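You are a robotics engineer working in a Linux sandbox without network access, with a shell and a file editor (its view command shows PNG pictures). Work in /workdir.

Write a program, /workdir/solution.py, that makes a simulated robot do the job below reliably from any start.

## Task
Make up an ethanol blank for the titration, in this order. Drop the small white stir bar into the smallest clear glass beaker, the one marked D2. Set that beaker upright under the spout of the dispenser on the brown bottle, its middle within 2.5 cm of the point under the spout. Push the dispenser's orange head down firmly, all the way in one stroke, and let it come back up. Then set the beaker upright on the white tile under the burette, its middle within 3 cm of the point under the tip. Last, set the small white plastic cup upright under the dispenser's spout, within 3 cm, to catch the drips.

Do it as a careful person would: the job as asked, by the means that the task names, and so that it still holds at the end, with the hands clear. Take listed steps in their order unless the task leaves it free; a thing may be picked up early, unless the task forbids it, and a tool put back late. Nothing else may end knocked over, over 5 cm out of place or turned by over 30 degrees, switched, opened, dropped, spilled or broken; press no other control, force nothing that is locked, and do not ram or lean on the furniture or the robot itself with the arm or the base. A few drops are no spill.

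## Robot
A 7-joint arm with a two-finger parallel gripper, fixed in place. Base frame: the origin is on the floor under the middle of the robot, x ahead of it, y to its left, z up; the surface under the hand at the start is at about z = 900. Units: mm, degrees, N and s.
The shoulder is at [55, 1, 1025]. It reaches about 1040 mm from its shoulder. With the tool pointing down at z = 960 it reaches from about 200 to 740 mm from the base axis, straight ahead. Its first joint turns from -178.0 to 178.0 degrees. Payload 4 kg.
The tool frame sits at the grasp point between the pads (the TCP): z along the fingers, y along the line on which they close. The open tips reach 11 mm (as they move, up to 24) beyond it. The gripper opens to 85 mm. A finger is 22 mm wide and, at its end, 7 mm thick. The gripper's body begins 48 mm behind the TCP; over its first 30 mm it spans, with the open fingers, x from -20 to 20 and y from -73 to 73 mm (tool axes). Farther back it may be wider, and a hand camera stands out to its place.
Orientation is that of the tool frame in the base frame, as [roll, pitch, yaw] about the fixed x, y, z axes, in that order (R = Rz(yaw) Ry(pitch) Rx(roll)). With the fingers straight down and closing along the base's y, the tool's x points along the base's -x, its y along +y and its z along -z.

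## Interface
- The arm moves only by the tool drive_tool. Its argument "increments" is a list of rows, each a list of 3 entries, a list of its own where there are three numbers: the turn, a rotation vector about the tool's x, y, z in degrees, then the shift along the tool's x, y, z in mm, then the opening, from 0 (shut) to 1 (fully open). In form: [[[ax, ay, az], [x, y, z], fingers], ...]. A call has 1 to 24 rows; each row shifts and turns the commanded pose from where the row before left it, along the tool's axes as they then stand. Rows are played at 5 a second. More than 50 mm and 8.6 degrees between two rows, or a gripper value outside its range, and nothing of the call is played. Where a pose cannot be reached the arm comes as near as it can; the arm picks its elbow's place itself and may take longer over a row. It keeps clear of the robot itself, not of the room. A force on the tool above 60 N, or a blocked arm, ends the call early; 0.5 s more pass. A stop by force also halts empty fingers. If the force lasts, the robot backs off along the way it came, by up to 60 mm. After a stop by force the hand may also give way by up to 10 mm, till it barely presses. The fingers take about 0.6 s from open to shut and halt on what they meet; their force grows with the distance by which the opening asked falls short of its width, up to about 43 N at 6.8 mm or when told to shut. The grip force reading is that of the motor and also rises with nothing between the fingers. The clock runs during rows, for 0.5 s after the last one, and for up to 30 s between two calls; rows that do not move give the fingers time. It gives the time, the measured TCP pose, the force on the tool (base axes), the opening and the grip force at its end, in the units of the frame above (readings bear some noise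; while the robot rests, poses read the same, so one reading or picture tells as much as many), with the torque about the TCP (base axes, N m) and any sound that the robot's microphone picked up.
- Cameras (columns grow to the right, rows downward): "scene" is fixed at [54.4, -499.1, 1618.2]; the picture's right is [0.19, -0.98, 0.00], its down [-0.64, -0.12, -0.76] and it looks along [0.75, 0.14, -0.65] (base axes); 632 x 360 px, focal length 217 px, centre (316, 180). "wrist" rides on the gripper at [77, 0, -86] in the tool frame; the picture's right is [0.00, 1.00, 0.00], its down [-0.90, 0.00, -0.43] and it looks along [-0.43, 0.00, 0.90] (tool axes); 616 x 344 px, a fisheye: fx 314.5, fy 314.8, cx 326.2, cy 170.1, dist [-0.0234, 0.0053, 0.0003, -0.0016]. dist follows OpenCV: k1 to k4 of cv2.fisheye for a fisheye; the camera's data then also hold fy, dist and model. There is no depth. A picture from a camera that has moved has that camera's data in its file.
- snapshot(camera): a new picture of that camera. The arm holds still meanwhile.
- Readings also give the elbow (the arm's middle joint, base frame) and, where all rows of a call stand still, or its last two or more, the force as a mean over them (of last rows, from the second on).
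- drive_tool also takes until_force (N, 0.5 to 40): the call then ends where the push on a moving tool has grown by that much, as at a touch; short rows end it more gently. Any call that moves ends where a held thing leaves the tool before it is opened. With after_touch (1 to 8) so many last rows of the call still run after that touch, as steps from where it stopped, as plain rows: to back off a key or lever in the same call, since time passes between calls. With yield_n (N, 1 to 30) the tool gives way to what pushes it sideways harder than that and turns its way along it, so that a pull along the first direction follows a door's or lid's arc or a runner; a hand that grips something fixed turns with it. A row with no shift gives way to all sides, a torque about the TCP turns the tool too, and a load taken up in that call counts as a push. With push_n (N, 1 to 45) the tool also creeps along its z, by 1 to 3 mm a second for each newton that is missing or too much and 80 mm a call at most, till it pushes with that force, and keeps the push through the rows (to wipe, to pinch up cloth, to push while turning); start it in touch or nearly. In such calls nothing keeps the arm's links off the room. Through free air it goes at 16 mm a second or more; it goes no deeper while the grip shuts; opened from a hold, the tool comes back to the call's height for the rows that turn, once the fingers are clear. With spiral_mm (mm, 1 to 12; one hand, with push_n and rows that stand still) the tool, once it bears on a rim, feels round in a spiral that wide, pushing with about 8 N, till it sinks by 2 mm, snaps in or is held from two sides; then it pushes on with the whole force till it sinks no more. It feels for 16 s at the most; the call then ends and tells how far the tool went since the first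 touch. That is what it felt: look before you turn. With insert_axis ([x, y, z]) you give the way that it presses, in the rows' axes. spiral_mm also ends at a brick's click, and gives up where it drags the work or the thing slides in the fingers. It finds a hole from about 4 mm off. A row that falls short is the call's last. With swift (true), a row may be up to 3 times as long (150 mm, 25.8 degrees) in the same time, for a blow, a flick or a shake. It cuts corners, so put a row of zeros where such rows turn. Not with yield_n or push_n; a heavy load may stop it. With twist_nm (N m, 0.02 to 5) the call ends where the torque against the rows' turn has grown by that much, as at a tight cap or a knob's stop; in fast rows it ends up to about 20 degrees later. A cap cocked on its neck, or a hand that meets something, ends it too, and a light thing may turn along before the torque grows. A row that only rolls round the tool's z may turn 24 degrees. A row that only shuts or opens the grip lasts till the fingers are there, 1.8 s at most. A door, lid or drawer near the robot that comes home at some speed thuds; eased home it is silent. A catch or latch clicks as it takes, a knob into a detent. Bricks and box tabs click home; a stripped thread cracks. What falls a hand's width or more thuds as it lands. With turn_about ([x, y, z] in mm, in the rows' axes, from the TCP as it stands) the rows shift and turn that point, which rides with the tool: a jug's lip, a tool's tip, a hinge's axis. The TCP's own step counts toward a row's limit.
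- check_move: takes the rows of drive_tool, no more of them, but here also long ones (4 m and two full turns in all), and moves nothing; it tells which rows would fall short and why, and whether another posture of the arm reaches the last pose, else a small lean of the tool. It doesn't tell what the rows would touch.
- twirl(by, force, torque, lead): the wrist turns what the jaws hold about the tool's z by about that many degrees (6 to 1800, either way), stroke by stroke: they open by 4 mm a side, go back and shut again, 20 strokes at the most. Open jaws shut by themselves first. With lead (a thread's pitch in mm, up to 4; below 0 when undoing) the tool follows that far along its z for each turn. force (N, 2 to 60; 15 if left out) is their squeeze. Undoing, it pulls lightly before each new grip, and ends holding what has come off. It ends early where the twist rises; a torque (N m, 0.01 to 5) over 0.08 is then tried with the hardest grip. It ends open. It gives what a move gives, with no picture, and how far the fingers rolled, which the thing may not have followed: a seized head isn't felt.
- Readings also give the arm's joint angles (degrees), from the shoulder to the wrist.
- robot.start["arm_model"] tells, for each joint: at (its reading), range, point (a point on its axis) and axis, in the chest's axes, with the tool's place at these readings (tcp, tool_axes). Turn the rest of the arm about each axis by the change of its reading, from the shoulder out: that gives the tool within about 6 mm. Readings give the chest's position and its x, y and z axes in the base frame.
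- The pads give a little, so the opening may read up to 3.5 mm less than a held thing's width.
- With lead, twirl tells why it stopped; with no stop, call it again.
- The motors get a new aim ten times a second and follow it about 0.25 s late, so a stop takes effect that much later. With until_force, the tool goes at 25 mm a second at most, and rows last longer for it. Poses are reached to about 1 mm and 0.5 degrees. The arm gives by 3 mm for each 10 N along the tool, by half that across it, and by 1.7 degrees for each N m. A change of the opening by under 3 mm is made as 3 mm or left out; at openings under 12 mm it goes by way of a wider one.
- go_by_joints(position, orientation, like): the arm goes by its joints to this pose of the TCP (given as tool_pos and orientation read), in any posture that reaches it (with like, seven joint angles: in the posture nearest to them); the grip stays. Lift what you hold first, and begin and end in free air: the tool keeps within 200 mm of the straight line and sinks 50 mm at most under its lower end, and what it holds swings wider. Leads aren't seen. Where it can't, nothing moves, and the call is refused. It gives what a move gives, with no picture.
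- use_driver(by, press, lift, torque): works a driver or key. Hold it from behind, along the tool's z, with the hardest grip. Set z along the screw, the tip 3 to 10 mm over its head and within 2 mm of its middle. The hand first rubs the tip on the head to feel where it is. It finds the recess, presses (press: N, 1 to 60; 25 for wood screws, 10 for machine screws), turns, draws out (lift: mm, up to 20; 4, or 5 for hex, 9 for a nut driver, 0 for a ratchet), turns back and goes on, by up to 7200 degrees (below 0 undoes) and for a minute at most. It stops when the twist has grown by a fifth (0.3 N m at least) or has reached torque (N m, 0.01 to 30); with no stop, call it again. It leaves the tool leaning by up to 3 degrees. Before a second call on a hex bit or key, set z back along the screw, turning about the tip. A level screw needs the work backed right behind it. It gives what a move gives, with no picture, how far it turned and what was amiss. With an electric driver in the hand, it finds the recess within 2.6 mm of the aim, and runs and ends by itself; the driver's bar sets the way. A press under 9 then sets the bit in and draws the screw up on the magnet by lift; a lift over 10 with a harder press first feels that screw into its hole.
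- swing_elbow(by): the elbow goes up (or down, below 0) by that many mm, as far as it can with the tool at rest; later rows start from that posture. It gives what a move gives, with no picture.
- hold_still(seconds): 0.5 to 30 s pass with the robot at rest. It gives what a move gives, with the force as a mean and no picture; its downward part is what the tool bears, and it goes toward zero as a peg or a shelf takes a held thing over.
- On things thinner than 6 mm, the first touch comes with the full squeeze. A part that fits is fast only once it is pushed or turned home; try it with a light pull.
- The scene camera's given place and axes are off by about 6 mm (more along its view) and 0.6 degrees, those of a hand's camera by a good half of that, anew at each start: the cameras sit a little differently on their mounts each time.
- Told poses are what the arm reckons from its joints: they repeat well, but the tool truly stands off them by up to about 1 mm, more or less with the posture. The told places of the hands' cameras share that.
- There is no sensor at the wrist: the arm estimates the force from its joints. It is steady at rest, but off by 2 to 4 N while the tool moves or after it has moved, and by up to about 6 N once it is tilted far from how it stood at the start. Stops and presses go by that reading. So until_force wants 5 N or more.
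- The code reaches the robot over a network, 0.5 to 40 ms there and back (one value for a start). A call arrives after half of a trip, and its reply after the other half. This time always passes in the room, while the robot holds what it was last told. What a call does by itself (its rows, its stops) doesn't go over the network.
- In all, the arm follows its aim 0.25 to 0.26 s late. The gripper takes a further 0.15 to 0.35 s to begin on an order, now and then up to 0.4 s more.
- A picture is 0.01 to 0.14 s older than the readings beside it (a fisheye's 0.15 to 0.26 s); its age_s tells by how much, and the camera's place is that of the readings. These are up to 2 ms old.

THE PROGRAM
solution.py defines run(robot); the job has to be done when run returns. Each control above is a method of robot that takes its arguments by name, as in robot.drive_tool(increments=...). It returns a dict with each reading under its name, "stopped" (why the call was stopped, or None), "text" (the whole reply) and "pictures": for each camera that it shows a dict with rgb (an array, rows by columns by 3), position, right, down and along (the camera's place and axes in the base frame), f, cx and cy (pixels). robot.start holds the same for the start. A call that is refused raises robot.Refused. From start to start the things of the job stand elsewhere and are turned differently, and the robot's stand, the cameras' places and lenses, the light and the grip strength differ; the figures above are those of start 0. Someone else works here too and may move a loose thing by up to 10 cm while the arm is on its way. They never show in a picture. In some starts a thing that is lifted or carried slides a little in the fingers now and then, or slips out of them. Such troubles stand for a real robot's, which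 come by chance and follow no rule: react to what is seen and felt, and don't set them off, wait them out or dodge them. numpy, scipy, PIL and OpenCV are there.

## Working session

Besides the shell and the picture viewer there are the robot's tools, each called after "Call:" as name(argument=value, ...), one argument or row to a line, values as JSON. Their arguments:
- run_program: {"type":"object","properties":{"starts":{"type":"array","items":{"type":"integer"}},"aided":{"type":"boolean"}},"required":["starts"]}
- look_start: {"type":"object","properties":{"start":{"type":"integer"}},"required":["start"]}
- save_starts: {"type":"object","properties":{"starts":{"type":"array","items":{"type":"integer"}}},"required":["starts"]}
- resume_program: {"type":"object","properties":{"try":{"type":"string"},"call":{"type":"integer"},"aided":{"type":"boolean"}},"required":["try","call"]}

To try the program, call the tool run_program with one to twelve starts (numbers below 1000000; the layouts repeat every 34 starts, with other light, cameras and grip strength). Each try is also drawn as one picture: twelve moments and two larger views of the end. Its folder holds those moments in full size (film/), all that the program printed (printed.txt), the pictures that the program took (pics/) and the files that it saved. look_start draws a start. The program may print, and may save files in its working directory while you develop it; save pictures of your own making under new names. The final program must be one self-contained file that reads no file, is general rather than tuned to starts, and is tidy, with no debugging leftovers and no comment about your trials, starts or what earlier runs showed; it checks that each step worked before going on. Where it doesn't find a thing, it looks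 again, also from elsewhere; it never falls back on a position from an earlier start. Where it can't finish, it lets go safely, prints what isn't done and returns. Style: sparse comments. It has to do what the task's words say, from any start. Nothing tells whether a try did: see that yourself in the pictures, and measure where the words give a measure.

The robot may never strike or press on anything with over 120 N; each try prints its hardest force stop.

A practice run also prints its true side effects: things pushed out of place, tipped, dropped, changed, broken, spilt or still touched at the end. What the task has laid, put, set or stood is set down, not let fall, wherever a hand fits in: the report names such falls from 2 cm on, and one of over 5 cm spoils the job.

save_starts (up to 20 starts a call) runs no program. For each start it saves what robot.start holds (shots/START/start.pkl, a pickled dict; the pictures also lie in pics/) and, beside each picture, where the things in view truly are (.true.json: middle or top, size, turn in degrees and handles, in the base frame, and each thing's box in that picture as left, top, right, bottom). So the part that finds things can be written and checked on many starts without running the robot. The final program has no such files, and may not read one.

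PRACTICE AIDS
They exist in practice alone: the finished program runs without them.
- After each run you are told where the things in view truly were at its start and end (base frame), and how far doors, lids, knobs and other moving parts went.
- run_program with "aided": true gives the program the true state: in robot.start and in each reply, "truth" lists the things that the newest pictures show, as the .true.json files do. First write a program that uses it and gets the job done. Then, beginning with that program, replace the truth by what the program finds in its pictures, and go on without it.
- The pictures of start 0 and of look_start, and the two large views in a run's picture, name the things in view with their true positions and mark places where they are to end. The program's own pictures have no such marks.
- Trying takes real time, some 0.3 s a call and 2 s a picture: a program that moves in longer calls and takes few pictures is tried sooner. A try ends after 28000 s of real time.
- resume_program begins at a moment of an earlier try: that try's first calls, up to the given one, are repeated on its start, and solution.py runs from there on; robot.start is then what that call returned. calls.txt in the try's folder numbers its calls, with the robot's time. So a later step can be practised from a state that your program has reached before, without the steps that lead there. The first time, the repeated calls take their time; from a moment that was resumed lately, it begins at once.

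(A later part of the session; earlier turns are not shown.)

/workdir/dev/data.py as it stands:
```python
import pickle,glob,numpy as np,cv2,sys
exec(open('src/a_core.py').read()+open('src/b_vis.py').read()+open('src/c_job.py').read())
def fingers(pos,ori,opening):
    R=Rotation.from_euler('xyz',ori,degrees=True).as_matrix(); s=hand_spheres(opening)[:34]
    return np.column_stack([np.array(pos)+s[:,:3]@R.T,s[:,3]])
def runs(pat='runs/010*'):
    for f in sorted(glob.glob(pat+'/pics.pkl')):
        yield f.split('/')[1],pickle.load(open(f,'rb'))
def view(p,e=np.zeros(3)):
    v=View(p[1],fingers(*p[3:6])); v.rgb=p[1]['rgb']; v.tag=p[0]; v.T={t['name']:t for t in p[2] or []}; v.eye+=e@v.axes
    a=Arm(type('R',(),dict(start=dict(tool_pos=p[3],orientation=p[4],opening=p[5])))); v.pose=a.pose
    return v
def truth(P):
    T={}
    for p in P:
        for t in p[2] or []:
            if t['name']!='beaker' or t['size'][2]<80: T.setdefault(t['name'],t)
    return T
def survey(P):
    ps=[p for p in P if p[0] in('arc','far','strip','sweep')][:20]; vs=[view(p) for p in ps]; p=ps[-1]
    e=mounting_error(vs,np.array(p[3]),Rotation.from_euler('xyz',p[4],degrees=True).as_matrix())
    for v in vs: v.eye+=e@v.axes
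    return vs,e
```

View /workdir/dev/z.png

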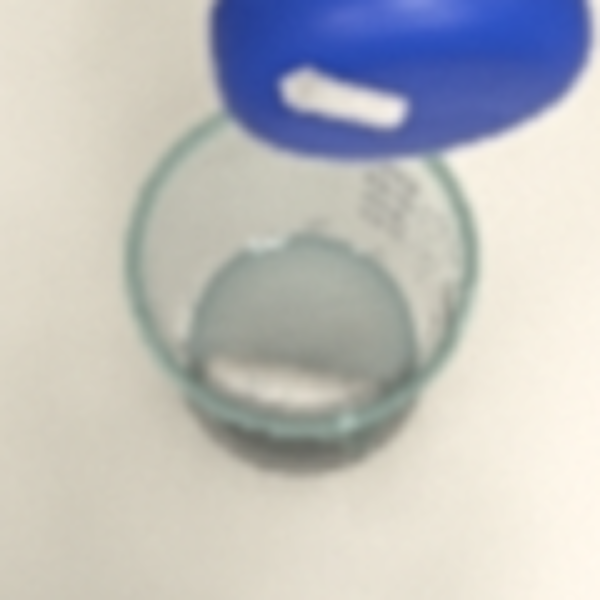

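View /workdir/dev/m.png

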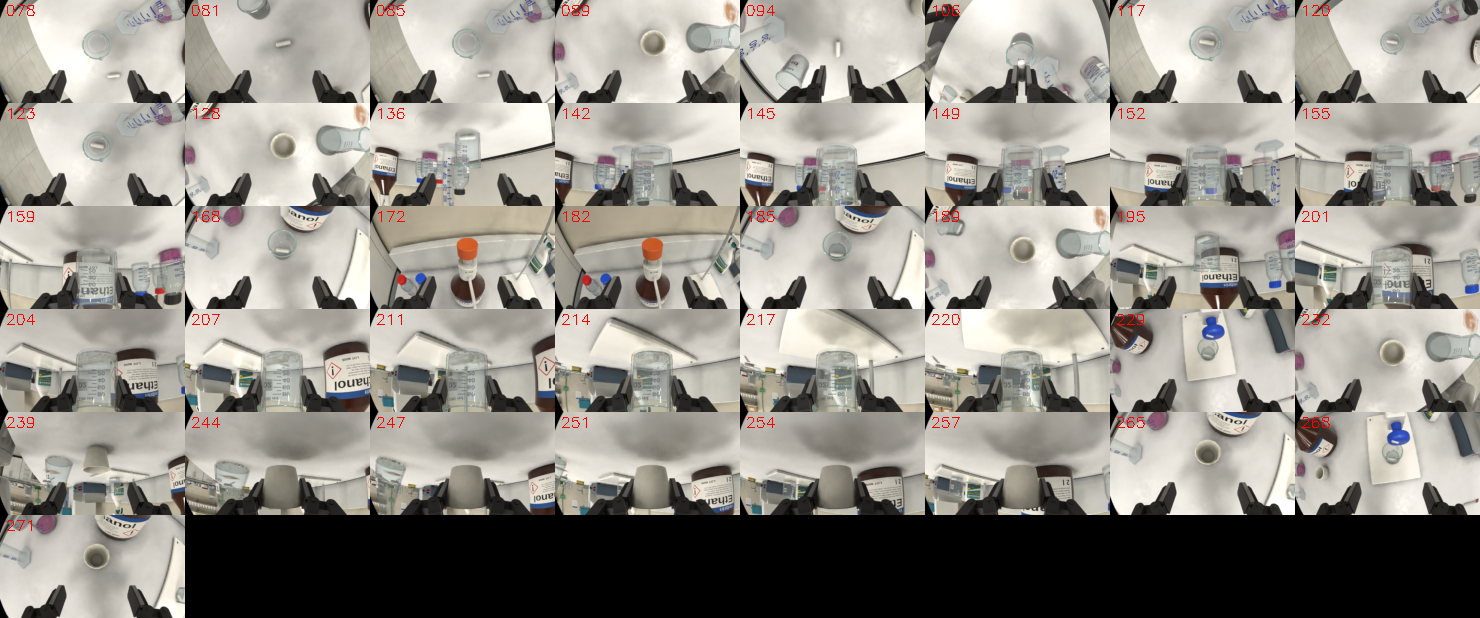

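Call:
run_program(
  starts=[512,513,514,515,516,517,518,519,520,521,522,523],
)

```text
start 512: the program ran to its end; ended at 314 s after 249 calls; force stops 0; side effects: none; picture: runs/037_start512/film.png
truly, at the start (base frame, mm): stir bar middle [364.0, 206.0, 905.0], turned -63.0 degrees; beaker middle [367.0, 64.0, 936.0], turned 97.0 degrees; dispenser filling spot top [595.0, 170.0, 900.0], turned -90.0 degrees; dispenser piston middle [730.0, 170.0, 1207.0], slid to -0.0 (shut 0.0, open 25.0); burette tile top [620.0, -120.0, 912.0], turned -90.0 degrees; sample cup middle [257.0, 278.0, 923.0], turned -93.0 degrees; burette stopcock middle [593.0, -120.0, 1137.0], turned to -0.0 degrees (shut 0.0, open 90.0); conical flask middle [360.0, -50.0, 970.0], turned -90.0 degrees; bottle-top dispenser middle [694.0, 170.0, 1030.0], turned -90.0 degrees; bottle cap middle [630.0, 370.0, 1021.0], turned -90.0 degrees; measuring cylinder middle [500.0, 390.0, 1000.0], turned -90.0 degrees; media bottle middle [630.0, 370.0, 965.0], turned -90.0 degrees; bottle cap middle [780.0, 370.0, 1021.0], turned -90.0 degrees; bottle cap middle [610.0, 510.0, 1059.0], turned -90.0 degrees; media bottle middle [780.0, 370.0, 965.0], turned -90.0 degrees
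truly, at the end (base frame, mm): stir bar middle [614.0, -120.0, 921.0], turned -102.0 degrees; beaker middle [622.0, -120.0, 948.0], turned 78.0 degrees; dispenser filling spot top [595.0, 170.0, 900.0], turned -90.0 degrees; dispenser piston middle [730.0, 170.0, 1207.0], slid to -0.0 (shut 0.0, open 25.0); burette tile top [620.0, -120.0, 912.0], turned -90.0 degrees; sample cup middle [605.0, 173.0, 923.0], turned -82.0 degrees; conical flask middle [360.0, -50.0, 970.0], turned -90.0 degrees; burette stopcock middle [593.0, -120.0, 1137.0], turned to -0.0 degrees (shut 0.0, open 90.0)
truly, parts that move: dispenser piston slides from 0 (shut) to 25 (open) mm: -0 at the start, -0 to 25 on the way, -0 at the end; burette stopcock turns from 0 (shut) to 90 (open) degrees: -0 at the start, -0 to -0 on the way, -0 at the end; titration top drawer slides from 0 (shut) to 380 (open) mm: 0 at the start, 0 to 0 on the way, 0 at the end; titration second drawer slides from 0 (shut) to 380 (open) mm: 0 at the start, 0 to 0 on the way, 0 at the end; spray bottle trigger turns from 0 (shut) to 20 (open) degrees: -0 at the start, -0 to -0 on the way, -0 at the end
Done.

start 513: the program ran to its end; ended at 290 s after 232 calls; force stops 0; side effects: none; picture: runs/037_start513/film.png
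truly, at the start (base frame, mm): stir bar middle [638.0, 178.0, 905.0], turned 22.0 degrees; beaker middle [395.0, -11.0, 936.0], turned -160.0 degrees; dispenser filling spot top [576.0, -194.0, 900.0], turned -135.0 degrees; dispenser piston middle [672.0, -290.0, 1207.0], slid to -0.0 (shut 0.0, open 25.0); burette tile top [389.0, -417.0, 912.0], turned -135.0 degrees; sample cup middle [328.0, -129.0, 923.0], turned 172.0 degrees; measuring cylinder middle [665.0, 28.0, 1000.0], turned -135.0 degrees; bottle cap middle [742.0, -78.0, 1021.0], turned -135.0 degrees; bottle cap middle [827.0, 35.0, 1059.0], turned -135.0 degrees; media bottle middle [742.0, -78.0, 965.0], turned -135.0 degrees; media bottle middle [827.0, 35.0, 984.0], turned -135.0 degrees; conical flask middle [255.0, -184.0, 970.0], turned -135.0 degrees
truly, at the end (base frame, mm): stir bar middle [396.0, -413.0, 921.0], turned -54.0 degrees; beaker middle [390.0, -418.0, 948.0], turned 150.0 degrees; dispenser filling spot top [576.0, -194.0, 900.0], turned -135.0 degrees; dispenser piston middle [672.0, -290.0, 1207.0], slid to -0.0 (shut 0.0, open 25.0); burette tile top [389.0, -417.0, 912.0], turned -135.0 degrees; sample cup middle [580.0, -199.0, 923.0], turned -138.0 degrees; conical flask middle [255.0, -184.0, 970.0], turned -135.0 degrees; measuring cylinder middle [665.0, 28.0, 1000.0], turned -135.0 degrees; burette stopcock middle [370.0, -398.0, 1137.0], turned to -0.0 degrees (shut 0.0, open 90.0); bottle cap middle [742.0, -78.0, 1021.0], turned -135.0 degrees
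truly, parts that move: dispenser piston slides from 0 (shut) to 25 (open) mm: -0 at the start, -0 to 25 on the way, -0 at the end; burette stopcock turns from 0 (shut) to 90 (open) degrees: -0 at the start, -0 to -0 on the way, -0 at the end; fume hood light switch turns from 0 (shut) to 90 (open) degrees: -0 at the start, -0 to -0 on the way, -0 at the end; fume hood fan switch turns from 0 (shut) to 90 (open) degrees: -0 at the start, -0 to -0 on the way, -0 at the end; titration top drawer slides from 0 (shut) to 380 (open) mm: 0 at the start, 0 to 0 on the way, 0 at the end; spray bottle trigger turns from 0 (shut) to 20 (open) degrees: -0 at the start, -0 to -0 on the way, -0 at the end
Done.

start 514: the program ran to its end; ended at 296 s after 238 calls; force stops 0; side effects: none; picture: runs/037_start514/film.png
truly, at the start (base frame, mm): stir bar middle [482.0, -92.0, 905.0], turned -36.0 degrees; beaker middle [443.0, -147.0, 936.0], turned -162.0 degrees; dispenser filling spot top [541.0, -301.0, 900.0], turned -135.0 degrees; dispenser piston middle [636.0, -396.0, 1207.0], slid to -0.0 (shut 0.0, open 25.0); burette tile top [354.0, -523.0, 912.0], turned -135.0 degrees; sample cup middle [253.0, -137.0, 923.0], turned -67.0 degrees; measuring cylinder middle [629.0, -78.0, 1000.0], turned -135.0 degrees; conical flask middle [219.0, -290.0, 970.0], turned -135.0 degrees; bottle cap middle [707.0, -184.0, 1021.0], turned -135.0 degrees; media bottle middle [707.0, -184.0, 965.0], turned -135.0 degrees
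truly, at the end (base frame, mm): stir bar middle [358.0, -530.0, 921.0], turned -136.0 degrees; beaker middle [355.0, -524.0, 948.0], turned 156.0 degrees; dispenser filling spot top [541.0, -301.0, 900.0], turned -135.0 degrees; dispenser piston middle [636.0, -396.0, 1207.0], slid to -0.0 (shut 0.0, open 25.0); burette tile top [354.0, -523.0, 912.0], turned -135.0 degrees; sample cup middle [543.0, -301.0, 923.0], turned -46.0 degrees; measuring cylinder middle [629.0, -78.0, 1000.0], turned -135.0 degrees; conical flask middle [219.0, -290.0, 970.0], turned -135.0 degrees; bottle cap middle [707.0, -184.0, 1021.0], turned -135.0 degrees
truly, parts that move: dispenser piston slides from 0 (shut) to 25 (open) mm: -0 at the start, -0 to 25 on the way, -0 at the end; burette stopcock turns from 0 (shut) to 90 (open) degrees: -0 at the start, -0 to -0 on the way, -0 at the end; fume hood light switch turns from 0 (shut) to 90 (open) degrees: -0 at the start, -0 to -0 on the way, -0 at the end; fume hood fan switch turns from 0 (shut) to 90 (open) degrees: -0 at the start, -0 to -0 on the way, -0 at the end; titration top drawer slides from 0 (shut) to 380 (open) mm: 0 at the start, 0 to 0 on the way, 0 at the end; titration second drawer slides from 0 (shut) to 380 (open) mm: 0 at the start, 0 to 0 on the way, 0 at the end; spray bottle trigger turns from 0 (shut) to 20 (open) degrees: -0 at the start, -0 to -0 on the way, -0 at the end
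Done.

start 515: the program ran to its end; ended at 299 s after 239 calls; force stops 0; side effects: none; picture: runs/037_start515/film.png
truly, at the start (base frame, mm): stir bar middle [521.0, 124.0, 905.0], turned -78.0 degrees; beaker middle [569.0, 72.0, 936.0], turned 147.0 degrees; dispenser filling spot top [576.0, -265.0, 900.0], turned -135.0 degrees; dispenser piston middle [672.0, -361.0, 1207.0], slid to -0.0 (shut 0.0, open 25.0); burette tile top [389.0, -488.0, 912.0], turned -135.0 degrees; sample cup middle [369.0, -216.0, 923.0], turned -110.0 degrees; measuring cylinder middle [665.0, -42.0, 1000.0], turned -135.0 degrees; bottle cap middle [742.0, -148.0, 1021.0], turned -135.0 degrees; media bottle middle [742.0, -148.0, 965.0], turned -135.0 degrees; conical flask middle [255.0, -255.0, 970.0], turned -135.0 degrees; bottle-top dispenser middle [646.0, -335.0, 1030.0], turned -135.0 degrees; burette stopcock middle [370.0, -469.0, 1137.0], turned to -0.0 degrees (shut 0.0, open 90.0); bottle cap middle [827.0, -35.0, 1059.0], turned -135.0 degrees; media bottle middle [827.0, -35.0, 984.0], turned -135.0 degrees; bottle cap middle [849.0, -255.0, 1021.0], turned -135.0 degrees; media bottle middle [849.0, -255.0, 965.0], turned -135.0 degrees
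truly, at the end (base frame, mm): stir bar middle [390.0, -483.0, 921.0], turned 57.0 degrees; beaker middle [392.0, -488.0, 948.0], turned 78.0 degrees; dispenser filling spot top [576.0, -265.0, 900.0], turned -135.0 degrees; dispenser piston middle [672.0, -361.0, 1207.0], slid to -0.0 (shut 0.0, open 25.0); burette tile top [389.0, -488.0, 912.0], turned -135.0 degrees; sample cup middle [577.0, -265.0, 923.0], turned -80.0 degrees; conical flask middle [255.0, -255.0, 970.0], turned -135.0 degrees; measuring cylinder middle [665.0, -42.0, 1000.0], turned -135.0 degrees
truly, parts that move: dispenser piston slides from 0 (shut) to 25 (open) mm: -0 at the start, -0 to 25 on the way, -0 at the end; burette stopcock turns from 0 (shut) to 90 (open) degrees: -0 at the start, -0 to -0 on the way, -0 at the end; fume hood light switch turns from 0 (shut) to 90 (open) degrees: -0 at the start, -0 to -0 on the way, -0 at the end; fume hood fan switch turns from 0 (shut) to 90 (open) degrees: -0 at the start, -0 to -0 on the way, -0 at the end; titration top drawer slides from 0 (shut) to 380 (open) mm: 0 at the start, 0 to 0 on the way, 0 at the end; titration second drawer slides from 0 (shut) to 380 (open) mm: 0 at the start, 0 to 0 on the way, 0 at the end; spray bottle trigger turns from 0 (shut) to 20 (open) degrees: -0 at the start, -0 to -0 on the way, -0 at the end
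Done.

start 516: the program ran to its end; ended at 295 s after 243 calls; force stops 0; side effects: none; picture: runs/037_start516/film.png
truly, at the start (base frame, mm): stir bar middle [303.0, -37.0, 905.0], turned 61.0 degrees; beaker middle [204.0, -139.0, 936.0], turned 125.0 degrees; dispenser filling spot top [506.0, -265.0, 900.0], turned -135.0 degrees; dispenser piston middle [601.0, -361.0, 1207.0], slid to -0.0 (shut 0.0, open 25.0); burette tile top [318.0, -488.0, 912.0], turned -135.0 degrees; sample cup middle [337.0, -187.0, 923.0], turned 85.0 degrees; measuring cylinder middle [594.0, -42.0, 1000.0], turned -135.0 degrees; bottle cap middle [672.0, -148.0, 1021.0], turned -135.0 degrees; conical flask middle [184.0, -255.0, 970.0], turned -135.0 degrees; media bottle middle [672.0, -148.0, 965.0], turned -135.0 degrees; bottle cap middle [757.0, -35.0, 1059.0], turned -135.0 degrees; media bottle middle [757.0, -35.0, 984.0], turned -135.0 degrees; bottle-top dispenser middle [576.0, -335.0, 1030.0], turned -135.0 degrees; burette stopcock middle [299.0, -469.0, 1137.0], turned to -0.0 degrees (shut 0.0, open 90.0)
truly, at the end (base frame, mm): stir bar middle [322.0, -498.0, 921.0], turned 35.0 degrees; beaker middle [317.0, -490.0, 948.0], turned 129.0 degrees; dispenser filling spot top [506.0, -265.0, 900.0], turned -135.0 degrees; dispenser piston middle [601.0, -361.0, 1207.0], slid to -0.0 (shut 0.0, open 25.0); burette tile top [318.0, -488.0, 912.0], turned -135.0 degrees; sample cup middle [506.0, -267.0, 923.0], turned 95.0 degrees; measuring cylinder middle [594.0, -42.0, 1000.0], turned -135.0 degrees; conical flask middle [184.0, -255.0, 970.0], turned -135.0 degrees; bottle cap middle [672.0, -148.0, 1021.0], turned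 -135.0 degrees; bottle cap middle [757.0, -35.0, 1059.0], turned -135.0 degrees; media bottle middle [672.0, -148.0, 965.0], turned -135.0 degrees
truly, parts that move: dispenser piston slides from 0 (shut) to 25 (open) mm: -0 at the start, -0 to 25 on the way, -0 at the end; burette stopcock turns from 0 (shut) to 90 (open) degrees: -0 at the start, -0 to -0 on the way, -0 at the end; fume hood light switch turns from 0 (shut) to 90 (open) degrees: -0 at the start, -0 to -0 on the way, -0 at the end; fume hood fan switch turns from 0 (shut) to 90 (open) degrees: -0 at the start, -0 to -0 on the way, -0 at the end; titration top drawer slides from 0 (shut) to 380 (open) mm: 0 at the start, 0 to 0 on the way, 0 at the end; titration second drawer slides from 0 (shut) to 380 (open) mm: 0 at the start, 0 to 0 on the way, 0 at the end; spray bottle trigger turns from 0 (shut) to 20 (open) degrees: -0 at the start, -0 to -0 on the way, -0 at the end
Done.

start 517: the program ran to its end; ended at 640 s after 517 calls; force stops 0; side effects: none; picture: runs/037_start517/film.png
truly, at the start (base frame, mm): stir bar middle [197.0, 473.0, 905.0], turned 1.0 degrees; beaker middle [209.0, 306.0, 936.0], turned 142.0 degrees; dispenser filling spot top [545.0, 320.0, 900.0], turned -90.0 degrees; dispenser piston middle [680.0, 320.0, 1207.0], slid to -0.0 (shut 0.0, open 25.0); burette tile top [570.0, 30.0, 912.0], turned -90.0 degrees; sample cup middle [280.0, 189.0, 923.0], turned 164.0 degrees; burette stopcock middle [543.0, 30.0, 1137.0], turned to -0.0 degrees (shut 0.0, open 90.0); conical flask middle [310.0, 100.0, 970.0], turned -90.0 degrees; spoon spatula middle [310.0, -300.0, 903.0], turned 170.0 degrees; bottle-top dispenser middle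 [644.0, 320.0, 1030.0], turned -90.0 degrees
truly, at the end (base frame, mm): stir bar middle [566.0, 38.0, 921.0], turned -147.0 degrees; beaker middle [571.0, 31.0, 948.0], turned 0.0 degrees; dispenser filling spot top [545.0, 320.0, 900.0], turned -90.0 degrees; dispenser piston middle [680.0, 320.0, 1207.0], slid to -0.0 (shut 0.0, open 25.0); burette tile top [570.0, 30.0, 912.0], turned -90.0 degrees; sample cup middle [547.0, 318.0, 923.0], turned 156.0 degrees; burette stopcock middle [543.0, 30.0, 1137.0], turned to -0.0 degrees (shut 0.0, open 90.0); conical flask middle [310.0, 100.0, 970.0], turned -90.0 degrees; spoon spatula middle [310.0, -300.0, 903.0], turned 170.0 degrees
truly, parts that move: dispenser piston slides from 0 (shut) to 25 (open) mm: -0 at the start, -0 to 25 on the way, -0 at the end; burette stopcock turns from 0 (shut) to 90 (open) degrees: -0 at the start, -0 to -0 on the way, -0 at the end; ultrasonic bath time dial turns from 0 (shut) to 90 (open) degrees: 0 at the start, 0 to 0 on the way, 0 at the end; ultrasonic bath start button slides from 0 (shut) to 3 (open) mm: -0 at the start, -0 to -0 on the way, -0 at the end; spray bottle trigger turns from 0 (shut) to 20 (open) degrees: -0 at the start, -0 to -0 on the way, -0 at the end; titration top drawer slides from 0 (shut) to 380 (open) mm: 0 at the start, 0 to 0 on the way, 0 at the end; titration second drawer slides from 0 (shut) to 380 (open) mm: 0 at the start, 0 to 0 on the way, 0 at the end
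Done.

start 518: the program ran to its end; ended at 288 s after 230 calls; force stops 0; side effects: none; picture: runs/037_start518/film.png
truly, at the start (base frame, mm): stir bar middle [467.0, 110.0, 905.0], turned -142.0 degrees; beaker middle [413.0, -103.0, 936.0], turned 85.0 degrees; dispenser filling spot top [541.0, -230.0, 900.0], turned -135.0 degrees; dispenser piston middle [636.0, -325.0, 1207.0], slid to -0.0 (shut 0.0, open 25.0); burette tile top [354.0, -453.0, 912.0], turned -135.0 degrees; sample cup middle [259.0, -58.0, 923.0], turned -98.0 degrees; measuring cylinder middle [629.0, -7.0, 1000.0], turned -135.0 degrees; conical flask middle [219.0, -219.0, 970.0], turned -135.0 degrees; bottle cap middle [707.0, -113.0, 1021.0], turned -135.0 degrees; media bottle middle [707.0, -113.0, 965.0], turned -135.0 degrees
truly, at the end (base frame, mm): stir bar middle [349.0, -457.0, 921.0], turned 142.0 degrees; beaker middle [354.0, -451.0, 948.0], turned 44.0 degrees; dispenser filling spot top [541.0, -230.0, 900.0], turned -135.0 degrees; dispenser piston middle [636.0, -325.0, 1207.0], slid to -0.0 (shut 0.0, open 25.0); burette tile top [354.0, -453.0, 912.0], turned -135.0 degrees; sample cup middle [540.0, -226.0, 923.0], turned -86.0 degrees; conical flask middle [219.0, -219.0, 970.0], turned -135.0 degrees; measuring cylinder middle [629.0, -7.0, 1000.0], turned -135.0 degrees; bottle cap middle [707.0, -113.0, 1021.0], turned -135.0 degrees; burette stopcock middle [335.0, -434.0, 1137.0], turned to -0.0 degrees (shut 0.0, open 90.0)
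truly, parts that move: dispenser piston slides from 0 (shut) to 25 (open) mm: -0 at the start, -0 to 25 on the way, -0 at the end; burette stopcock turns from 0 (shut) to 90 (open) degrees: -0 at the start, -0 to -0 on the way, -0 at the end; fume hood light switch turns from 0 (shut) to 90 (open) degrees: -0 at the start, -0 to -0 on the way, -0 at the end; fume hood fan switch turns from 0 (shut) to 90 (open) degrees: -0 at the start, -0 to -0 on the way, -0 at the end; titration top drawer slides from 0 (shut) to 380 (open) mm: 0 at the start, 0 to 0 on the way, 0 at the end; titration second drawer slides from 0 (shut) to 380 (open) mm: 0 at the start, 0 to 0 on the way, 0 at the end; spray bottle trigger turns from 0 (shut) to 20 (open) degrees: -0 at the start, -0 to -0 on the way, -0 at the end
Done.

start 519: the program ran to its end; ended at 326 s after 263 calls; force stops 0; side effects: none; picture: runs/037_start519/film.png
truly, at the start (base frame, mm): stir bar middle [529.0, 11.0, 905.0], turned 172.0 degrees; beaker middle [467.0, -47.0, 936.0], turned 48.0 degrees; dispenser filling spot top [541.0, -230.0, 900.0], turned -135.0 degrees; dispenser piston middle [636.0, -325.0, 1207.0], slid to -0.0 (shut 0.0, open 25.0); burette tile top [354.0, -453.0, 912.0], turned -135.0 degrees; sample cup middle [351.0, 11.0, 923.0], turned 64.0 degrees; measuring cylinder middle [629.0, -7.0, 1000.0], turned -135.0 degrees; bottle cap middle [707.0, -113.0, 1021.0], turned -135.0 degrees; bottle cap middle [792.0, 0.0, 1059.0], turned -135.0 degrees; media bottle middle [707.0, -113.0, 965.0], turned -135.0 degrees; media bottle middle [792.0, 0.0, 984.0], turned -135.0 degrees; conical flask middle [219.0, -219.0, 970.0], turned -135.0 degrees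; bottle-top dispenser middle [611.0, -300.0, 1030.0], turned -135.0 degrees; bottle cap middle [813.0, -219.0, 1021.0], turned -135.0 degrees
truly, at the end (base frame, mm): stir bar middle [354.0, -458.0, 921.0], turned 172.0 degrees; beaker middle [354.0, -454.0, 948.0], turned 8.0 degrees; dispenser filling spot top [541.0, -230.0, 900.0], turned -135.0 degrees; dispenser piston middle [636.0, -325.0, 1207.0], slid to -0.0 (shut 0.0, open 25.0); burette tile top [354.0, -453.0, 912.0], turned -135.0 degrees; sample cup middle [541.0, -234.0, 923.0], turned 28.0 degrees; conical flask middle [219.0, -219.0, 970.0], turned -135.0 degrees; measuring cylinder middle [629.0, -7.0, 1000.0], turned -135.0 degrees; bottle cap middle [707.0, -113.0, 1021.0], turned -135.0 degrees
truly, parts that move: dispenser piston slides from 0 (shut) to 25 (open) mm: -0 at the start, -0 to 25 on the way, -0 at the end; burette stopcock turns from 0 (shut) to 90 (open) degrees: -0 at the start, -0 to -0 on the way, -0 at the end; fume hood light switch turns from 0 (shut) to 90 (open) degrees: -0 at the start, -0 to -0 on the way, -0 at the end; fume hood fan switch turns from 0 (shut) to 90 (open) degrees: -0 at the start, -0 to -0 on the way, -0 at the end; titration top drawer slides from 0 (shut) to 380 (open) mm: 0 at the start, 0 to 0 on the way, 0 at the end; titration second drawer slides from 0 (shut) to 380 (open) mm: 0 at the start, 0 to 0 on the way, 0 at the end; spray bottle trigger turns from 0 (shut) to 20 (open) degrees: -0 at the start, -0 to -0 on the way, -0 at the end
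Done.

start 520: the program ran to its end; ended at 312 s after 245 calls; force stops 0; side effects: none; picture: runs/037_start520/film.png
truly, at the start (base frame, mm): stir bar middle [569.0, 66.0, 905.0], turned -3.0 degrees; beaker middle [499.0, 97.0, 936.0], turned -159.0 degrees; dispenser filling spot top [506.0, -265.0, 900.0], turned -135.0 degrees; dispenser piston middle [601.0, -361.0, 1207.0], slid to -0.0 (shut 0.0, open 25.0); burette tile top [318.0, -488.0, 912.0], turned -135.0 degrees; sample cup middle [373.0, -37.0, 923.0], turned -31.0 degrees; measuring cylinder middle [594.0, -42.0, 1000.0], turned -135.0 degrees; bottle cap middle [672.0, -148.0, 1021.0], turned -135.0 degrees; media bottle middle [672.0, -148.0, 965.0], turned -135.0 degrees; bottle cap middle [757.0, -35.0, 1059.0], turned -135.0 degrees; bottle-top dispenser middle [576.0, -335.0, 1030.0], turned -135.0 degrees; media bottle middle [757.0, -35.0, 984.0], turned -135.0 degrees; bottle cap middle [778.0, -255.0, 1021.0], turned -135.0 degrees; media bottle middle [778.0, -255.0, 965.0], turned -135.0 degrees; conical flask middle [184.0, -255.0, 970.0], turned -135.0 degrees; bottle cap middle [856.0, -177.0, 1021.0], turned -135.0 degrees
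truly, at the end (base frame, mm): stir bar middle [313.0, -482.0, 921.0], turned 35.0 degrees; beaker middle [319.0, -488.0, 948.0], turned 147.0 degrees; dispenser filling spot top [506.0, -265.0, 900.0], turned -135.0 degrees; dispenser piston middle [601.0, -361.0, 1207.0], slid to -0.0 (shut 0.0, open 25.0); burette tile top [318.0, -488.0, 912.0], turned -135.0 degrees; sample cup middle [508.0, -269.0, 923.0], turned -47.0 degrees; measuring cylinder middle [594.0, -42.0, 1000.0], turned -135.0 degrees; conical flask middle [184.0, -255.0, 970.0], turned -135.0 degrees; bottle cap middle [672.0, -148.0, 1021.0], turned -135.0 degrees; bottle cap middle [757.0, -35.0, 1059.0], turned -135.0 degrees; media bottle middle [672.0, -148.0, 965.0], turned -135.0 degrees
truly, parts that move: dispenser piston slides from 0 (shut) to 25 (open) mm: -0 at the start, -0 to 25 on the way, -0 at the end; burette stopcock turns from 0 (shut) to 90 (open) degrees: -0 at the start, -0 to -0 on the way, -0 at the end; fume hood light switch turns from 0 (shut) to 90 (open) degrees: -0 at the start, -0 to -0 on the way, -0 at the end; fume hood fan switch turns from 0 (shut) to 90 (open) degrees: -0 at the start, -0 to -0 on the way, -0 at the end; titration top drawer slides from 0 (shut) to 380 (open) mm: 0 at the start, 0 to 0 on the way, 0 at the end; spray bottle trigger turns from 0 (shut) to 20 (open) degrees: -0 at the start, -0 to -0 on the way, -0 at the end; titration second drawer slides from 0 (shut) to 380 (open) mm: 0 at the start, 0 to 0 on the way, 0 at the end
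Done.

start 521: the program ran to its end; ended at 390 s after 327 calls; force stops 0; side effects: none; picture: runs/037_start521/film.png
truly, at the start (base frame, mm): stir bar middle [197.0, 256.0, 905.0], turned 88.0 degrees; beaker middle [293.0, 200.0, 936.0], turned 58.0 degrees; dispenser filling spot top [495.0, 170.0, 900.0], turned -90.0 degrees; dispenser piston middle [630.0, 170.0, 1207.0], slid to -0.0 (shut 0.0, open 25.0); burette tile top [520.0, -120.0, 912.0], turned -90.0 degrees; sample cup middle [155.0, 84.0, 923.0], turned -81.0 degrees; burette stopcock middle [493.0, -120.0, 1137.0], turned to -0.0 degrees (shut 0.0, open 90.0); conical flask middle [260.0, -50.0, 970.0], turned -90.0 degrees; bottle-top dispenser middle [594.0, 170.0, 1030.0], turned -90.0 degrees; spray bottle middle [710.0, -310.0, 1035.0], turned -180.0 degrees
truly, at the end (base frame, mm): beaker middle [520.0, -119.0, 948.0], turned 29.0 degrees; dispenser filling spot top [495.0, 170.0, 900.0], turned -90.0 degrees; dispenser piston middle [630.0, 170.0, 1207.0], slid to -0.0 (shut 0.0, open 25.0); burette tile top [520.0, -120.0, 912.0], turned -90.0 degrees; sample cup middle [155.0, 84.0, 923.0], turned -81.0 degrees; bottle cap middle [530.0, 370.0, 1021.0], turned -90.0 degrees; measuring cylinder middle [400.0, 390.0, 1000.0], turned -90.0 degrees; bottle cap middle [510.0, 510.0, 1059.0], turned -90.0 degrees; media bottle middle [530.0, 370.0, 965.0], turned -90.0 degrees; burette stopcock middle [493.0, -120.0, 1137.0], turned to -0.0 degrees (shut 0.0, open 90.0); bottle-top dispenser middle [594.0, 170.0, 1030.0], turned -90.0 degrees
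truly, parts that move: dispenser piston slides from 0 (shut) to 25 (open) mm: -0 at the start, -0 to 25 on the way, -0 at the end; burette stopcock turns from 0 (shut) to 90 (open) degrees: -0 at the start, -0 to -0 on the way, -0 at the end; spray bottle trigger turns from 0 (shut) to 20 (open) degrees: -0 at the start, -0 to -0 on the way, -0 at the end
Stopped: the cup is not to be found standing upright. Not done: set the cup under the spout; see that both still stand in place, and clear the hand.

start 522: the program ran to its end; ended at 353 s after 275 calls; force stops 0; side effects: none; picture: runs/037_start522/film.png
truly, at the start (base frame, mm): stir bar middle [532.0, 120.0, 905.0], turned -144.0 degrees; beaker middle [514.0, -67.0, 936.0], turned -100.0 degrees; dispenser filling spot top [541.0, -301.0, 900.0], turned -135.0 degrees; dispenser piston middle [636.0, -396.0, 1207.0], slid to -0.0 (shut 0.0, open 25.0); burette tile top [354.0, -523.0, 912.0], turned -135.0 degrees; sample cup middle [162.0, -388.0, 923.0], turned -30.0 degrees; measuring cylinder middle [629.0, -78.0, 1000.0], turned -135.0 degrees; conical flask middle [219.0, -290.0, 970.0], turned -135.0 degrees; bottle cap middle [707.0, -184.0, 1021.0], turned -135.0 degrees; media bottle middle [707.0, -184.0, 965.0], turned -135.0 degrees; bottle cap middle [792.0, -71.0, 1059.0], turned -135.0 degrees
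truly, at the end (base frame, mm): stir bar middle [348.0, -519.0, 921.0], turned -118.0 degrees; beaker middle [356.0, -524.0, 948.0], turned -151.0 degrees; dispenser filling spot top [541.0, -301.0, 900.0], turned -135.0 degrees; dispenser piston middle [636.0, -396.0, 1207.0], slid to -0.0 (shut 0.0, open 25.0); burette tile top [354.0, -523.0, 912.0], turned -135.0 degrees; sample cup middle [542.0, -303.0, 923.0], turned 16.0 degrees; measuring cylinder middle [629.0, -78.0, 1000.0], turned -135.0 degrees; conical flask middle [219.0, -290.0, 970.0], turned -135.0 degrees; bottle cap middle [707.0, -184.0, 1021.0], turned -135.0 degrees
truly, parts that move: dispenser piston slides from 0 (shut) to 25 (open) mm: -0 at the start, -0 to 25 on the way, -0 at the end; burette stopcock turns from 0 (shut) to 90 (open) degrees: -0 at the start, -0 to -0 on the way, -0 at the end; fume hood light switch turns from 0 (shut) to 90 (open) degrees: -0 at the start, -0 to -0 on the way, -0 at the end; fume hood fan switch turns from 0 (shut) to 90 (open) degrees: -0 at the start, -0 to -0 on the way, -0 at the end; titration top drawer slides from 0 (shut) to 380 (open) mm: 0 at the start, 0 to 0 on the way, 0 at the end; spray bottle trigger turns from 0 (shut) to 20 (open) degrees: -0 at the start, -0 to -0 on the way, -0 at the end; ultrasonic bath time dial turns from 0 (shut) to 90 (open) degrees: 0 at the start, 0 to 0 on the way, 0 at the end; ultrasonic bath start button slides from 0 (shut) to 3 (open) mm: -0 at the start, -0 to -0 on the way, -0 at the end
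Done.

start 523: the program ran to its end; ended at 283 s after 233 calls; force stops 0; side effects: none; picture: runs/037_start523/film.png
truly, at the start (base frame, mm): stir bar middle [238.0, -80.0, 905.0], turned -81.0 degrees; beaker middle [416.0, -8.0, 936.0], turned 33.0 degrees; dispenser filling spot top [506.0, -265.0, 900.0], turned -135.0 degrees; dispenser piston middle [601.0, -361.0, 1207.0], slid to -0.0 (shut 0.0, open 25.0); burette tile top [318.0, -488.0, 912.0], turned -135.0 degrees; sample cup middle [309.0, -122.0, 923.0], turned -139.0 degrees; measuring cylinder middle [594.0, -42.0, 1000.0], turned -135.0 degrees; bottle cap middle [672.0, -148.0, 1021.0], turned -135.0 degrees; conical flask middle [184.0, -255.0, 970.0], turned -135.0 degrees; media bottle middle [672.0, -148.0, 965.0], turned -135.0 degrees; bottle cap middle [757.0, -35.0, 1059.0], turned -135.0 degrees; media bottle middle [757.0, -35.0, 984.0], turned -135.0 degrees
truly, at the end (base frame, mm): stir bar middle [309.0, -487.0, 921.0], turned -97.0 degrees; beaker middle [317.0, -488.0, 948.0], turned -26.0 degrees; dispenser filling spot top [506.0, -265.0, 900.0], turned -135.0 degrees; dispenser piston middle [601.0, -361.0, 1207.0], slid to -0.0 (shut 0.0, open 25.0); burette tile top [318.0, -488.0, 912.0], turned -135.0 degrees; sample cup middle [506.0, -265.0, 923.0], turned -129.0 degrees; measuring cylinder middle [594.0, -42.0, 1000.0], turned -135.0 degrees; conical flask middle [184.0, -255.0, 970.0], turned -135.0 degrees; bottle cap middle [672.0, -148.0, 1021.0], turned -135.0 degrees; bottle cap middle [757.0, -35.0, 1059.0], turned -135.0 degrees; media bottle middle [672.0, -148.0, 965.0], turned -135.0 degrees
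truly, parts that move: dispenser piston slides from 0 (shut) to 25 (open) mm: -0 at the start, -0 to 25 on the way, -0 at the end; burette stopcock turns from 0 (shut) to 90 (open) degrees: -0 at the start, -0 to -0 on the way, -0 at the end; fume hood light switch turns from 0 (shut) to 90 (open) degrees: -0 at the start, -0 to -0 on the way, -0 at the end; fume hood fan switch turns from 0 (shut) to 90 (open) degrees: -0 at the start, -0 to -0 on the way, -0 at the end; titration top drawer slides from 0 (shut) to 380 (open) mm: 0 at the start, 0 to 0 on the way, 0 at the end; titration second drawer slides from 0 (shut) to 380 (open) mm: 0 at the start, 0 to 0 on the way, 0 at the end; spray bottle trigger turns from 0 (shut) to 20 (open) degrees: -0 at the start, -0 to -0 on the way, -0 at the end
Done.
```

```bash
cd /workdir && cat dev/plain.py dev/last.py; ls runs/036_start510; head -30 runs/036_start510/calls.txt; cat runs/036_start510/pics/0*_wrist.json | head -40
```

```text
exec(open('dev/data.py').read())
import json
CAM=np.array([[0,1,0],[-0.9018,0,-0.4321],[-0.4321,0,0.9018]])
def load(run,n,opening=85):
    f=f'runs/{run}/pics/{n:03d}_wrist'
    p=json.load(open(f+'.json')); p['rgb']=cv2.imread(f+'.png')[:,:,::-1].copy()
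    A=np.array([p['right'],p['down'],p['along']]); R=A.T@CAM
    pos=np.array(p['position'])-R@[77,0,-86]
    return ('x',p,None,pos,Rotation.from_matrix(R).as_euler('xyz',degrees=True),opening)
def numbers(run): return [int(f.split('/')[-1][:3]) for f in sorted(glob.glob(f'runs/{run}/pics/*_wrist.png'))]
import sys,glob,cv2,numpy as np
# contact sheet of some wrist pictures of a run: last.py run "slice" cols scale
fs=sorted(glob.glob(f'runs/{sys.argv[1]}/pics/*_wrist.png'))
fs=eval('fs['+sys.argv[2]+']')
cols=int(sys.argv[3]); sc=float(sys.argv[4])
ims=[]
for f in fs:
    im=cv2.resize(cv2.imread(f),None,fx=sc,fy=sc,interpolation=cv2.INTER_AREA if sc<1 else cv2.INTER_CUBIC)
    cv2.putText(im,f.split('/')[-1][:3],(5,15),0,0.5,(0,0,255),1); ims.append(im)
while len(ims)%cols: ims.append(np.zeros_like(ims[0]))
cv2.imwrite('dev/m.png',np.vstack([np.hstack(ims[i:i+cols]) for i in range(0,len(ims),cols)]))
calls.txt
film
film.png
pics
printed.txt
solution.py
1 1.1 s drive_tool
2 2.8 s swing_elbow
3 12.0 s go_by_joints
4 14.0 s drive_tool
5 16.0 s drive_tool
6 17.0 s hold_still
7 17.0 s snapshot
8 18.5 s drive_tool
9 19.5 s hold_still
10 19.5 s snapshot
11 20.9 s drive_tool
12 21.9 s hold_still
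13 21.9 s snapshot
14 23.5 s drive_tool
15 24.5 s hold_still
16 24.5 s snapshot
17 25.9 s drive_tool
18 26.9 s hold_still
19 26.9 s snapshot
20 28.4 s drive_tool
21 29.4 s hold_still
22 29.4 s snapshot
23 31.6 s drive_tool
24 32.6 s hold_still
25 32.6 s snapshot
26 34.7 s drive_tool
27 35.7 s hold_still
28 35.7 s snapshot
29 36.9 s drive_tool
30 37.9 s hold_still
{"position": [294.4, 30.7, 1215.2], "right": [0.0011, 1.0, 0.0001], "down": [0.902, -0.001, 0.4316], "along": [0.4316, -0.0004, -0.902], "f": 314.5, "cx": 326.2, "cy": 170.1, "fy": 314.8, "dist": [-0.0234, 0.0053, 0.0003, -0.0016], "model": "fisheye", "age_s": 0.257}{"position": [159.8, -375.9, 1307.0], "right": [-0.9668, -0.2555, -0.0007], "down": [-0.2399, 0.9067, 0.3469], "along": [-0.0881, 0.3356, -0.9379], "f": 314.5, "cx": 326.2, "cy": 170.1, "fy": 314.8, "dist": [-0.0234, 0.0053, 0.0003, -0.0016], "model": "fisheye", "age_s": 0.239}{"position": [298.6, -306.9, 1307.8], "right": [-0.7881, -0.6156, -0.0054], "down": [-0.5786, 0.7375, 0.3483], "along": [-0.2104, 0.2776, -0.9374], "f": 314.5, "cx": 326.2, "cy": 170.1, "fy": 314.8, "dist": [-0.0234, 0.0053, 0.0003, -0.0016], "model": "fisheye", "age_s": 0.232}{"position": [396.9, -195.0, 1305.9], "right": [-0.4953, -0.8688, -0.0], "down": [-0.8139, 0.4641, 0.3495], "along": [-0.3036, 0.1732, -0.9369], "f": 314.5, "cx": 326.2, "cy": 170.1, "fy": 314.8, "dist": [-0.0234, 0.0053, 0.0003, -0.0016], "model": "fisheye", "age_s": 0.24}{"position": [445.2, -55.9, 1306.8], "right": [-0.1468, -0.9892, -0.0028], "down": [-0.9257, 0.1364, 0.3529], "along": [-0.3487, 0.0544, -0.9357], "f": 314.5, "cx": 326.2, "cy": 170.1, "fy": 314.8, "dist": [-0.0234, 0.0053, 0.0003, -0.0016], "model": "fisheye", "age_s": 0.232}{"position": [436.0, 93.6, 1307.1], "right": [0.2472, -0.969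, -0.0009], "down": [-0.9081, -0.232, 0.3486], "along": [-0.3381, -0.0854, -0.9373], "f": 314.5, "cx": 326.2, "cy": 170.1, "fy": 314.8, "dist": [-0.0234, 0.0053, 0.0003, -0.0016], "model": "fisheye", "age_s": 0.23}{"position": [374.1, 227.8, 1307.2], "right": [0.589, -0.8082, -0.0028], "down": [-0.7573, -0.5531, 0.3471], "along": [-0.2821, -0.2023, -0.9378], "f": 314.5, "cx": 326.2, "cy": 170.1, "fy": 314.8, "dist": [-0.0234, 0.0053, 0.0003, -0.0016], "model": "fisheye", "age_s": 0.256}{"position": [266.4, 329.7, 1306.6], "right": [0.8443, -0.5358, 0.0055], "down": [-0.5039, -0.7905, 0.3482], "along": [-0.1822, -0.2967, -0.9375], "f": 314.5, "cx": 326.2, "cy": 170.1, "fy": 314.8, "dist": [-0.0234, 0.0053, 0.0003, -0.0016], "model": "fisheye", "age_s": 0.227}{"position": [233.9, 279.0, 1328.0], "right": [0.8505, -0.5261, 0.001], "down": [-0.5228, -0.8455, -0.1087], "along": [0.058, 0.092, -0.9941], "f": 314.5, "cx": 326.2, "cy": 170.1, "fy": 314.8, "dist": [-0.0234, 0.0053, 0.0003, -0.0016], "model": "fisheye", "age_s": 0.255}{"position": [312.4, 210.5, 1327.2], "right": [0.6462, -0.7631, -0.0074], "down": [-0.7588, -0.6414, -0.1132], "along": [0.0816, 0.0788, -0.9936], "f": 314.5, "cx": 326.2, "cy": 170.1, "fy": 314.8, "dist": [-0.0234, 0.0053, 0.0003, -0.0016], "model": "fisheye", "age_s": 0.252}{"position": [368.5, 111.9, 1328.3], "right": [0.3384, -0.941, 0.0026], "down": [-0.9344, -0.3364, -0.1173], "along": [0.1112, 0.0372, -0.9931], "f": 314.5, "cx": 326.2, "cy": 170.1, "fy": 314.8, "dist": [-0.0234, 0.0053, 0.0003, -0.0016], "model": "fisheye", "age_s": 0.227}{"position": [388.9, -1.1, 1328.1], "right": [0.001, -1.0, -0.0038], "down": [-0.9936, -0.0005, -0.1126], "along": [0.1126, 0.0039, -0.9936], "f": 314.5, "cx": 326.2, "cy": 170.1, "fy": 314.8, "dist": [-0.0234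, 0.0053, 0.0003, -0.0016], "model": "fisheye", "age_s": 0.236}{"position": [357.4, -140.3, 1328.6], "right": [-0.4199, -0.9075, -0.0047], "down": [-0.9014, 0.4176, -0.1142], "along": [0.1056, -0.0437, -0.9935], "f": 314.5, "cx": 326.2, "cy": 170.1, "fy": 314.8, "dist": [-0.0234, 0.0053, 0.0003, -0.0016], "model": "fisheye", "age_s": 0.234}{"position": [271.5, -253.0, 1329.3], "right": [-0.7674, -0.6412, -0.002], "down": [-0.6369, 0.7626, -0.1134], "along": [0.0743, -0.0857, -0.9935], "f": 314.5, "cx": 326.2, "cy": 170.1, "fy": 314.8, "dist": [-0.0234, 0.0053, 0.0003, -0.0016], "model": "fisheye", "age_s": 0.252}{"position": [144.8, -318.1, 1328.4], "right": [-0.9668, -0.2555, 0.0013], "down": [-0.2539, 0.9602, -0.1163], "along": [0.0284, -0.1127, -0.9932], "f": 314.5, "cx": 326.2, "cy": 170.1, "fy": 314.8, "dist": [-0.0234, 0.0053, 0.0003, -0.0016], "model": "fisheye", "age_s": 0.227}{"position": [116.0, -318.5, 1405.3], "right": [-0.9852, -0.1711, 0.0005], "down": [-0.1305, 0.7499, -0.6486], "along": [0.1106, -0.639, -0.7611], "f": 314.5, "cx": 326.2, "cy": 170.1, "fy": 314.8, "dist": [-0.0234, 0.0053, 0.0003, -0.0016], "model": "fisheye", "age_s": 0.253}{"position": [244.3, -263.7, 1404.5], "right": [-0.8192, -0.5736, 0.0001], "down": [-0.4354, 0.6217, -0.6512], "along": [0.3734, -0.5335, -0.7589], "f": 314.5, "cx": 326.2, "cy": 170.1, "fy": 314.8, "dist": [-0.0234, 0.0053, 0.0003, -0.0016], "model": "fisheye", "age_s": 0.236}{"position": [338.4, -161.8, 1404.4], "right": [-0.4939, -0.8695, 0.0008], "down": [-0.663, 0.3761, -0.6473], "along": [0.5625, -0.3202, -0.7622], "f": 314.5, "cx": 326.2, "cy": 170.1, "fy": 314.8, "dist": [-0.0234, 0.0053, 0.0003, -0.0016], "model": "fisheye", "age_s": 0.255}{"position": [381.5, -27.8, 1405.8], "right": [-0.0915, -0.9958, 0.0003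], "down": [-0.7565, 0.0693, -0.6503], "along": [0.6476, -0.0598, -0.7597], "f": 314.5, "cx": 326.2, "cy": 170.1, "fy": 314.8, "dist": [-0.0234, 0.0053, 0.0003, -0.0016], "model": "fisheye", "age_s": 0.241}{"position": [361.3, 108.9, 1404.7], "right": [0.3427, -0.9395, -0.0026], "down": [-0.7105, -0.2573, -0.6549], "along": [0.6145, 0.2262, -0.7557], "f": 314.5, "cx": 326.2, "cy": 170.1, "fy": 314.8, "dist": [-0.0234, 0.0053, 0.0003, -0.0016], "model": "fisheye", "age_s": 0.227}{"position": [286.6, 226.9, 1404.6], "right": [0.7082, -0.706, 0.0028], "down": [-0.5345, -0.5387, -0.6513], "along": [0.4613, 0.4597, -0.7589], "f": 314.5, "cx": 326.2, "cy": 170.1, "fy": 314.8, "dist": [-0.0234, 0.0053, 0.0003, -0.0016], "model": "fisheye", "age_s": 0.253}{"position": [500.9, 62.1, 1155.5], "right": [0.136, -0.9907, 0.0007], "down": [-0.9846, -0.1351, 0.1111], "along": [-0.11, -0.0157, -0.9939], "f": 314.5, "cx": 326.2, "cy": 170.1, "fy": 314.8, "dist": [-0.0234, 0.0053, 0.0003, -0.0016], "model": "fisheye", "age_s": 0.244}{"position": [336.9, -201.1, 1125.5], "right": [-0.5836, -0.812, 0.0004], "down": [-0.8064, 0.5797, 0.1166], "along": [-0.0949, 0.0677, -0.9932], "f": 314.5, "cx": 326.2, "cy": 170.1, "fy": 314.8, "dist": [-0.0234, 0.0053, 0.0003, -0.0016], "model": "fisheye", "age_s": 0.227}{"position": [414.6, -35.4, 1141.6], "right": [-0.1026, -0.9947, 0.0002], "down": [-0.989, 0.1021, 0.1068], "along": [-0.1063, 0.0107, -0.9943], "f": 314.5, "cx": 326.2, "cy": 170.1, "fy": 314.8, "dist": [-0.0234, 0.0053, 0.0003, -0.0016], "model": "fisheye", "age_s": 0.244}{"position": [376.2, -135.0, 1086.1], "right": [0.8672, -0.4979, -0.0033], "down": [-0.4485, -0.7839, 0.4292], "along": [-0.2162, -0.3708, -0.9032], "f": 314.5, "cx": 326.2, "cy": 170.1, "fy": 314.8, "dist": [-0.0234, 0.0053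, 0.0003, -0.0016], "model": "fisheye", "age_s": 0.235}
```

```bash
cd /workdir && python dev/last.py 037_start521 "0:" 11 0.24; cp dev/m.png dev/m1.png; python dev/last.py 037_start517 "21:" 11 0.24; cat dev/data.py | head -40; cat dev/replay.py | head -50
```

```text
import pickle,glob,numpy as np,cv2,sys
exec(open('src/a_core.py').read()+open('src/b_vis.py').read()+open('src/c_job.py').read())
def fingers(pos,ori,opening):
    R=Rotation.from_euler('xyz',ori,degrees=True).as_matrix(); s=hand_spheres(opening)[:34]
    return np.column_stack([np.array(pos)+s[:,:3]@R.T,s[:,3]])
def runs(pat='runs/010*'):
    for f in sorted(glob.glob(pat+'/pics.pkl')):
        yield f.split('/')[1],pickle.load(open(f,'rb'))
def view(p,e=np.zeros(3)):
    v=View(p[1],fingers(*p[3:6])); v.rgb=p[1]['rgb']; v.tag=p[0]; v.T={t['name']:t for t in p[2] or []}; v.eye+=e@v.axes
    a=Arm(type('R',(),dict(start=dict(tool_pos=p[3],orientation=p[4],opening=p[5])))); v.pose=a.pose
    return v
def truth(P):
    T={}
    for p in P:
        for t in p[2] or []:
            if t['name']!='beaker' or t['size'][2]<80: T.setdefault(t['name'],t)
    return T
def survey(P):
    ps=[p for p in P if p[0] in('arc','far','strip','sweep')][:20]; vs=[view(p) for p in ps]; p=ps[-1]
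    e=mounting_error(vs,np.array(p[3]),Rotation.from_euler('xyz',p[4],degrees=True).as_matrix())
    for v in vs: v.eye+=e@v.axes
    return vs,e
exec(open('dev/data.py').read())
class Fake:
    Refused=RuntimeError
    def __init__(s,p): s.start={'tool_pos':p[3],'orientation':p[4],'opening':p[5]}
def surveyed(name):
    P=pickle.load(open(glob.glob(f'runs/{name}/pics.pkl')[0],'rb'))
    ps=[p for p in P if p[0]=='sweep'][:20]; vs=[view(p) for p in ps]
    job=Job(Fake(ps[-1])); it=iter([vs[:7],vs[7:14],vs[14:]]); job.sweep=lambda *a:next(it)
    assert job.survey()
    return job,P
```

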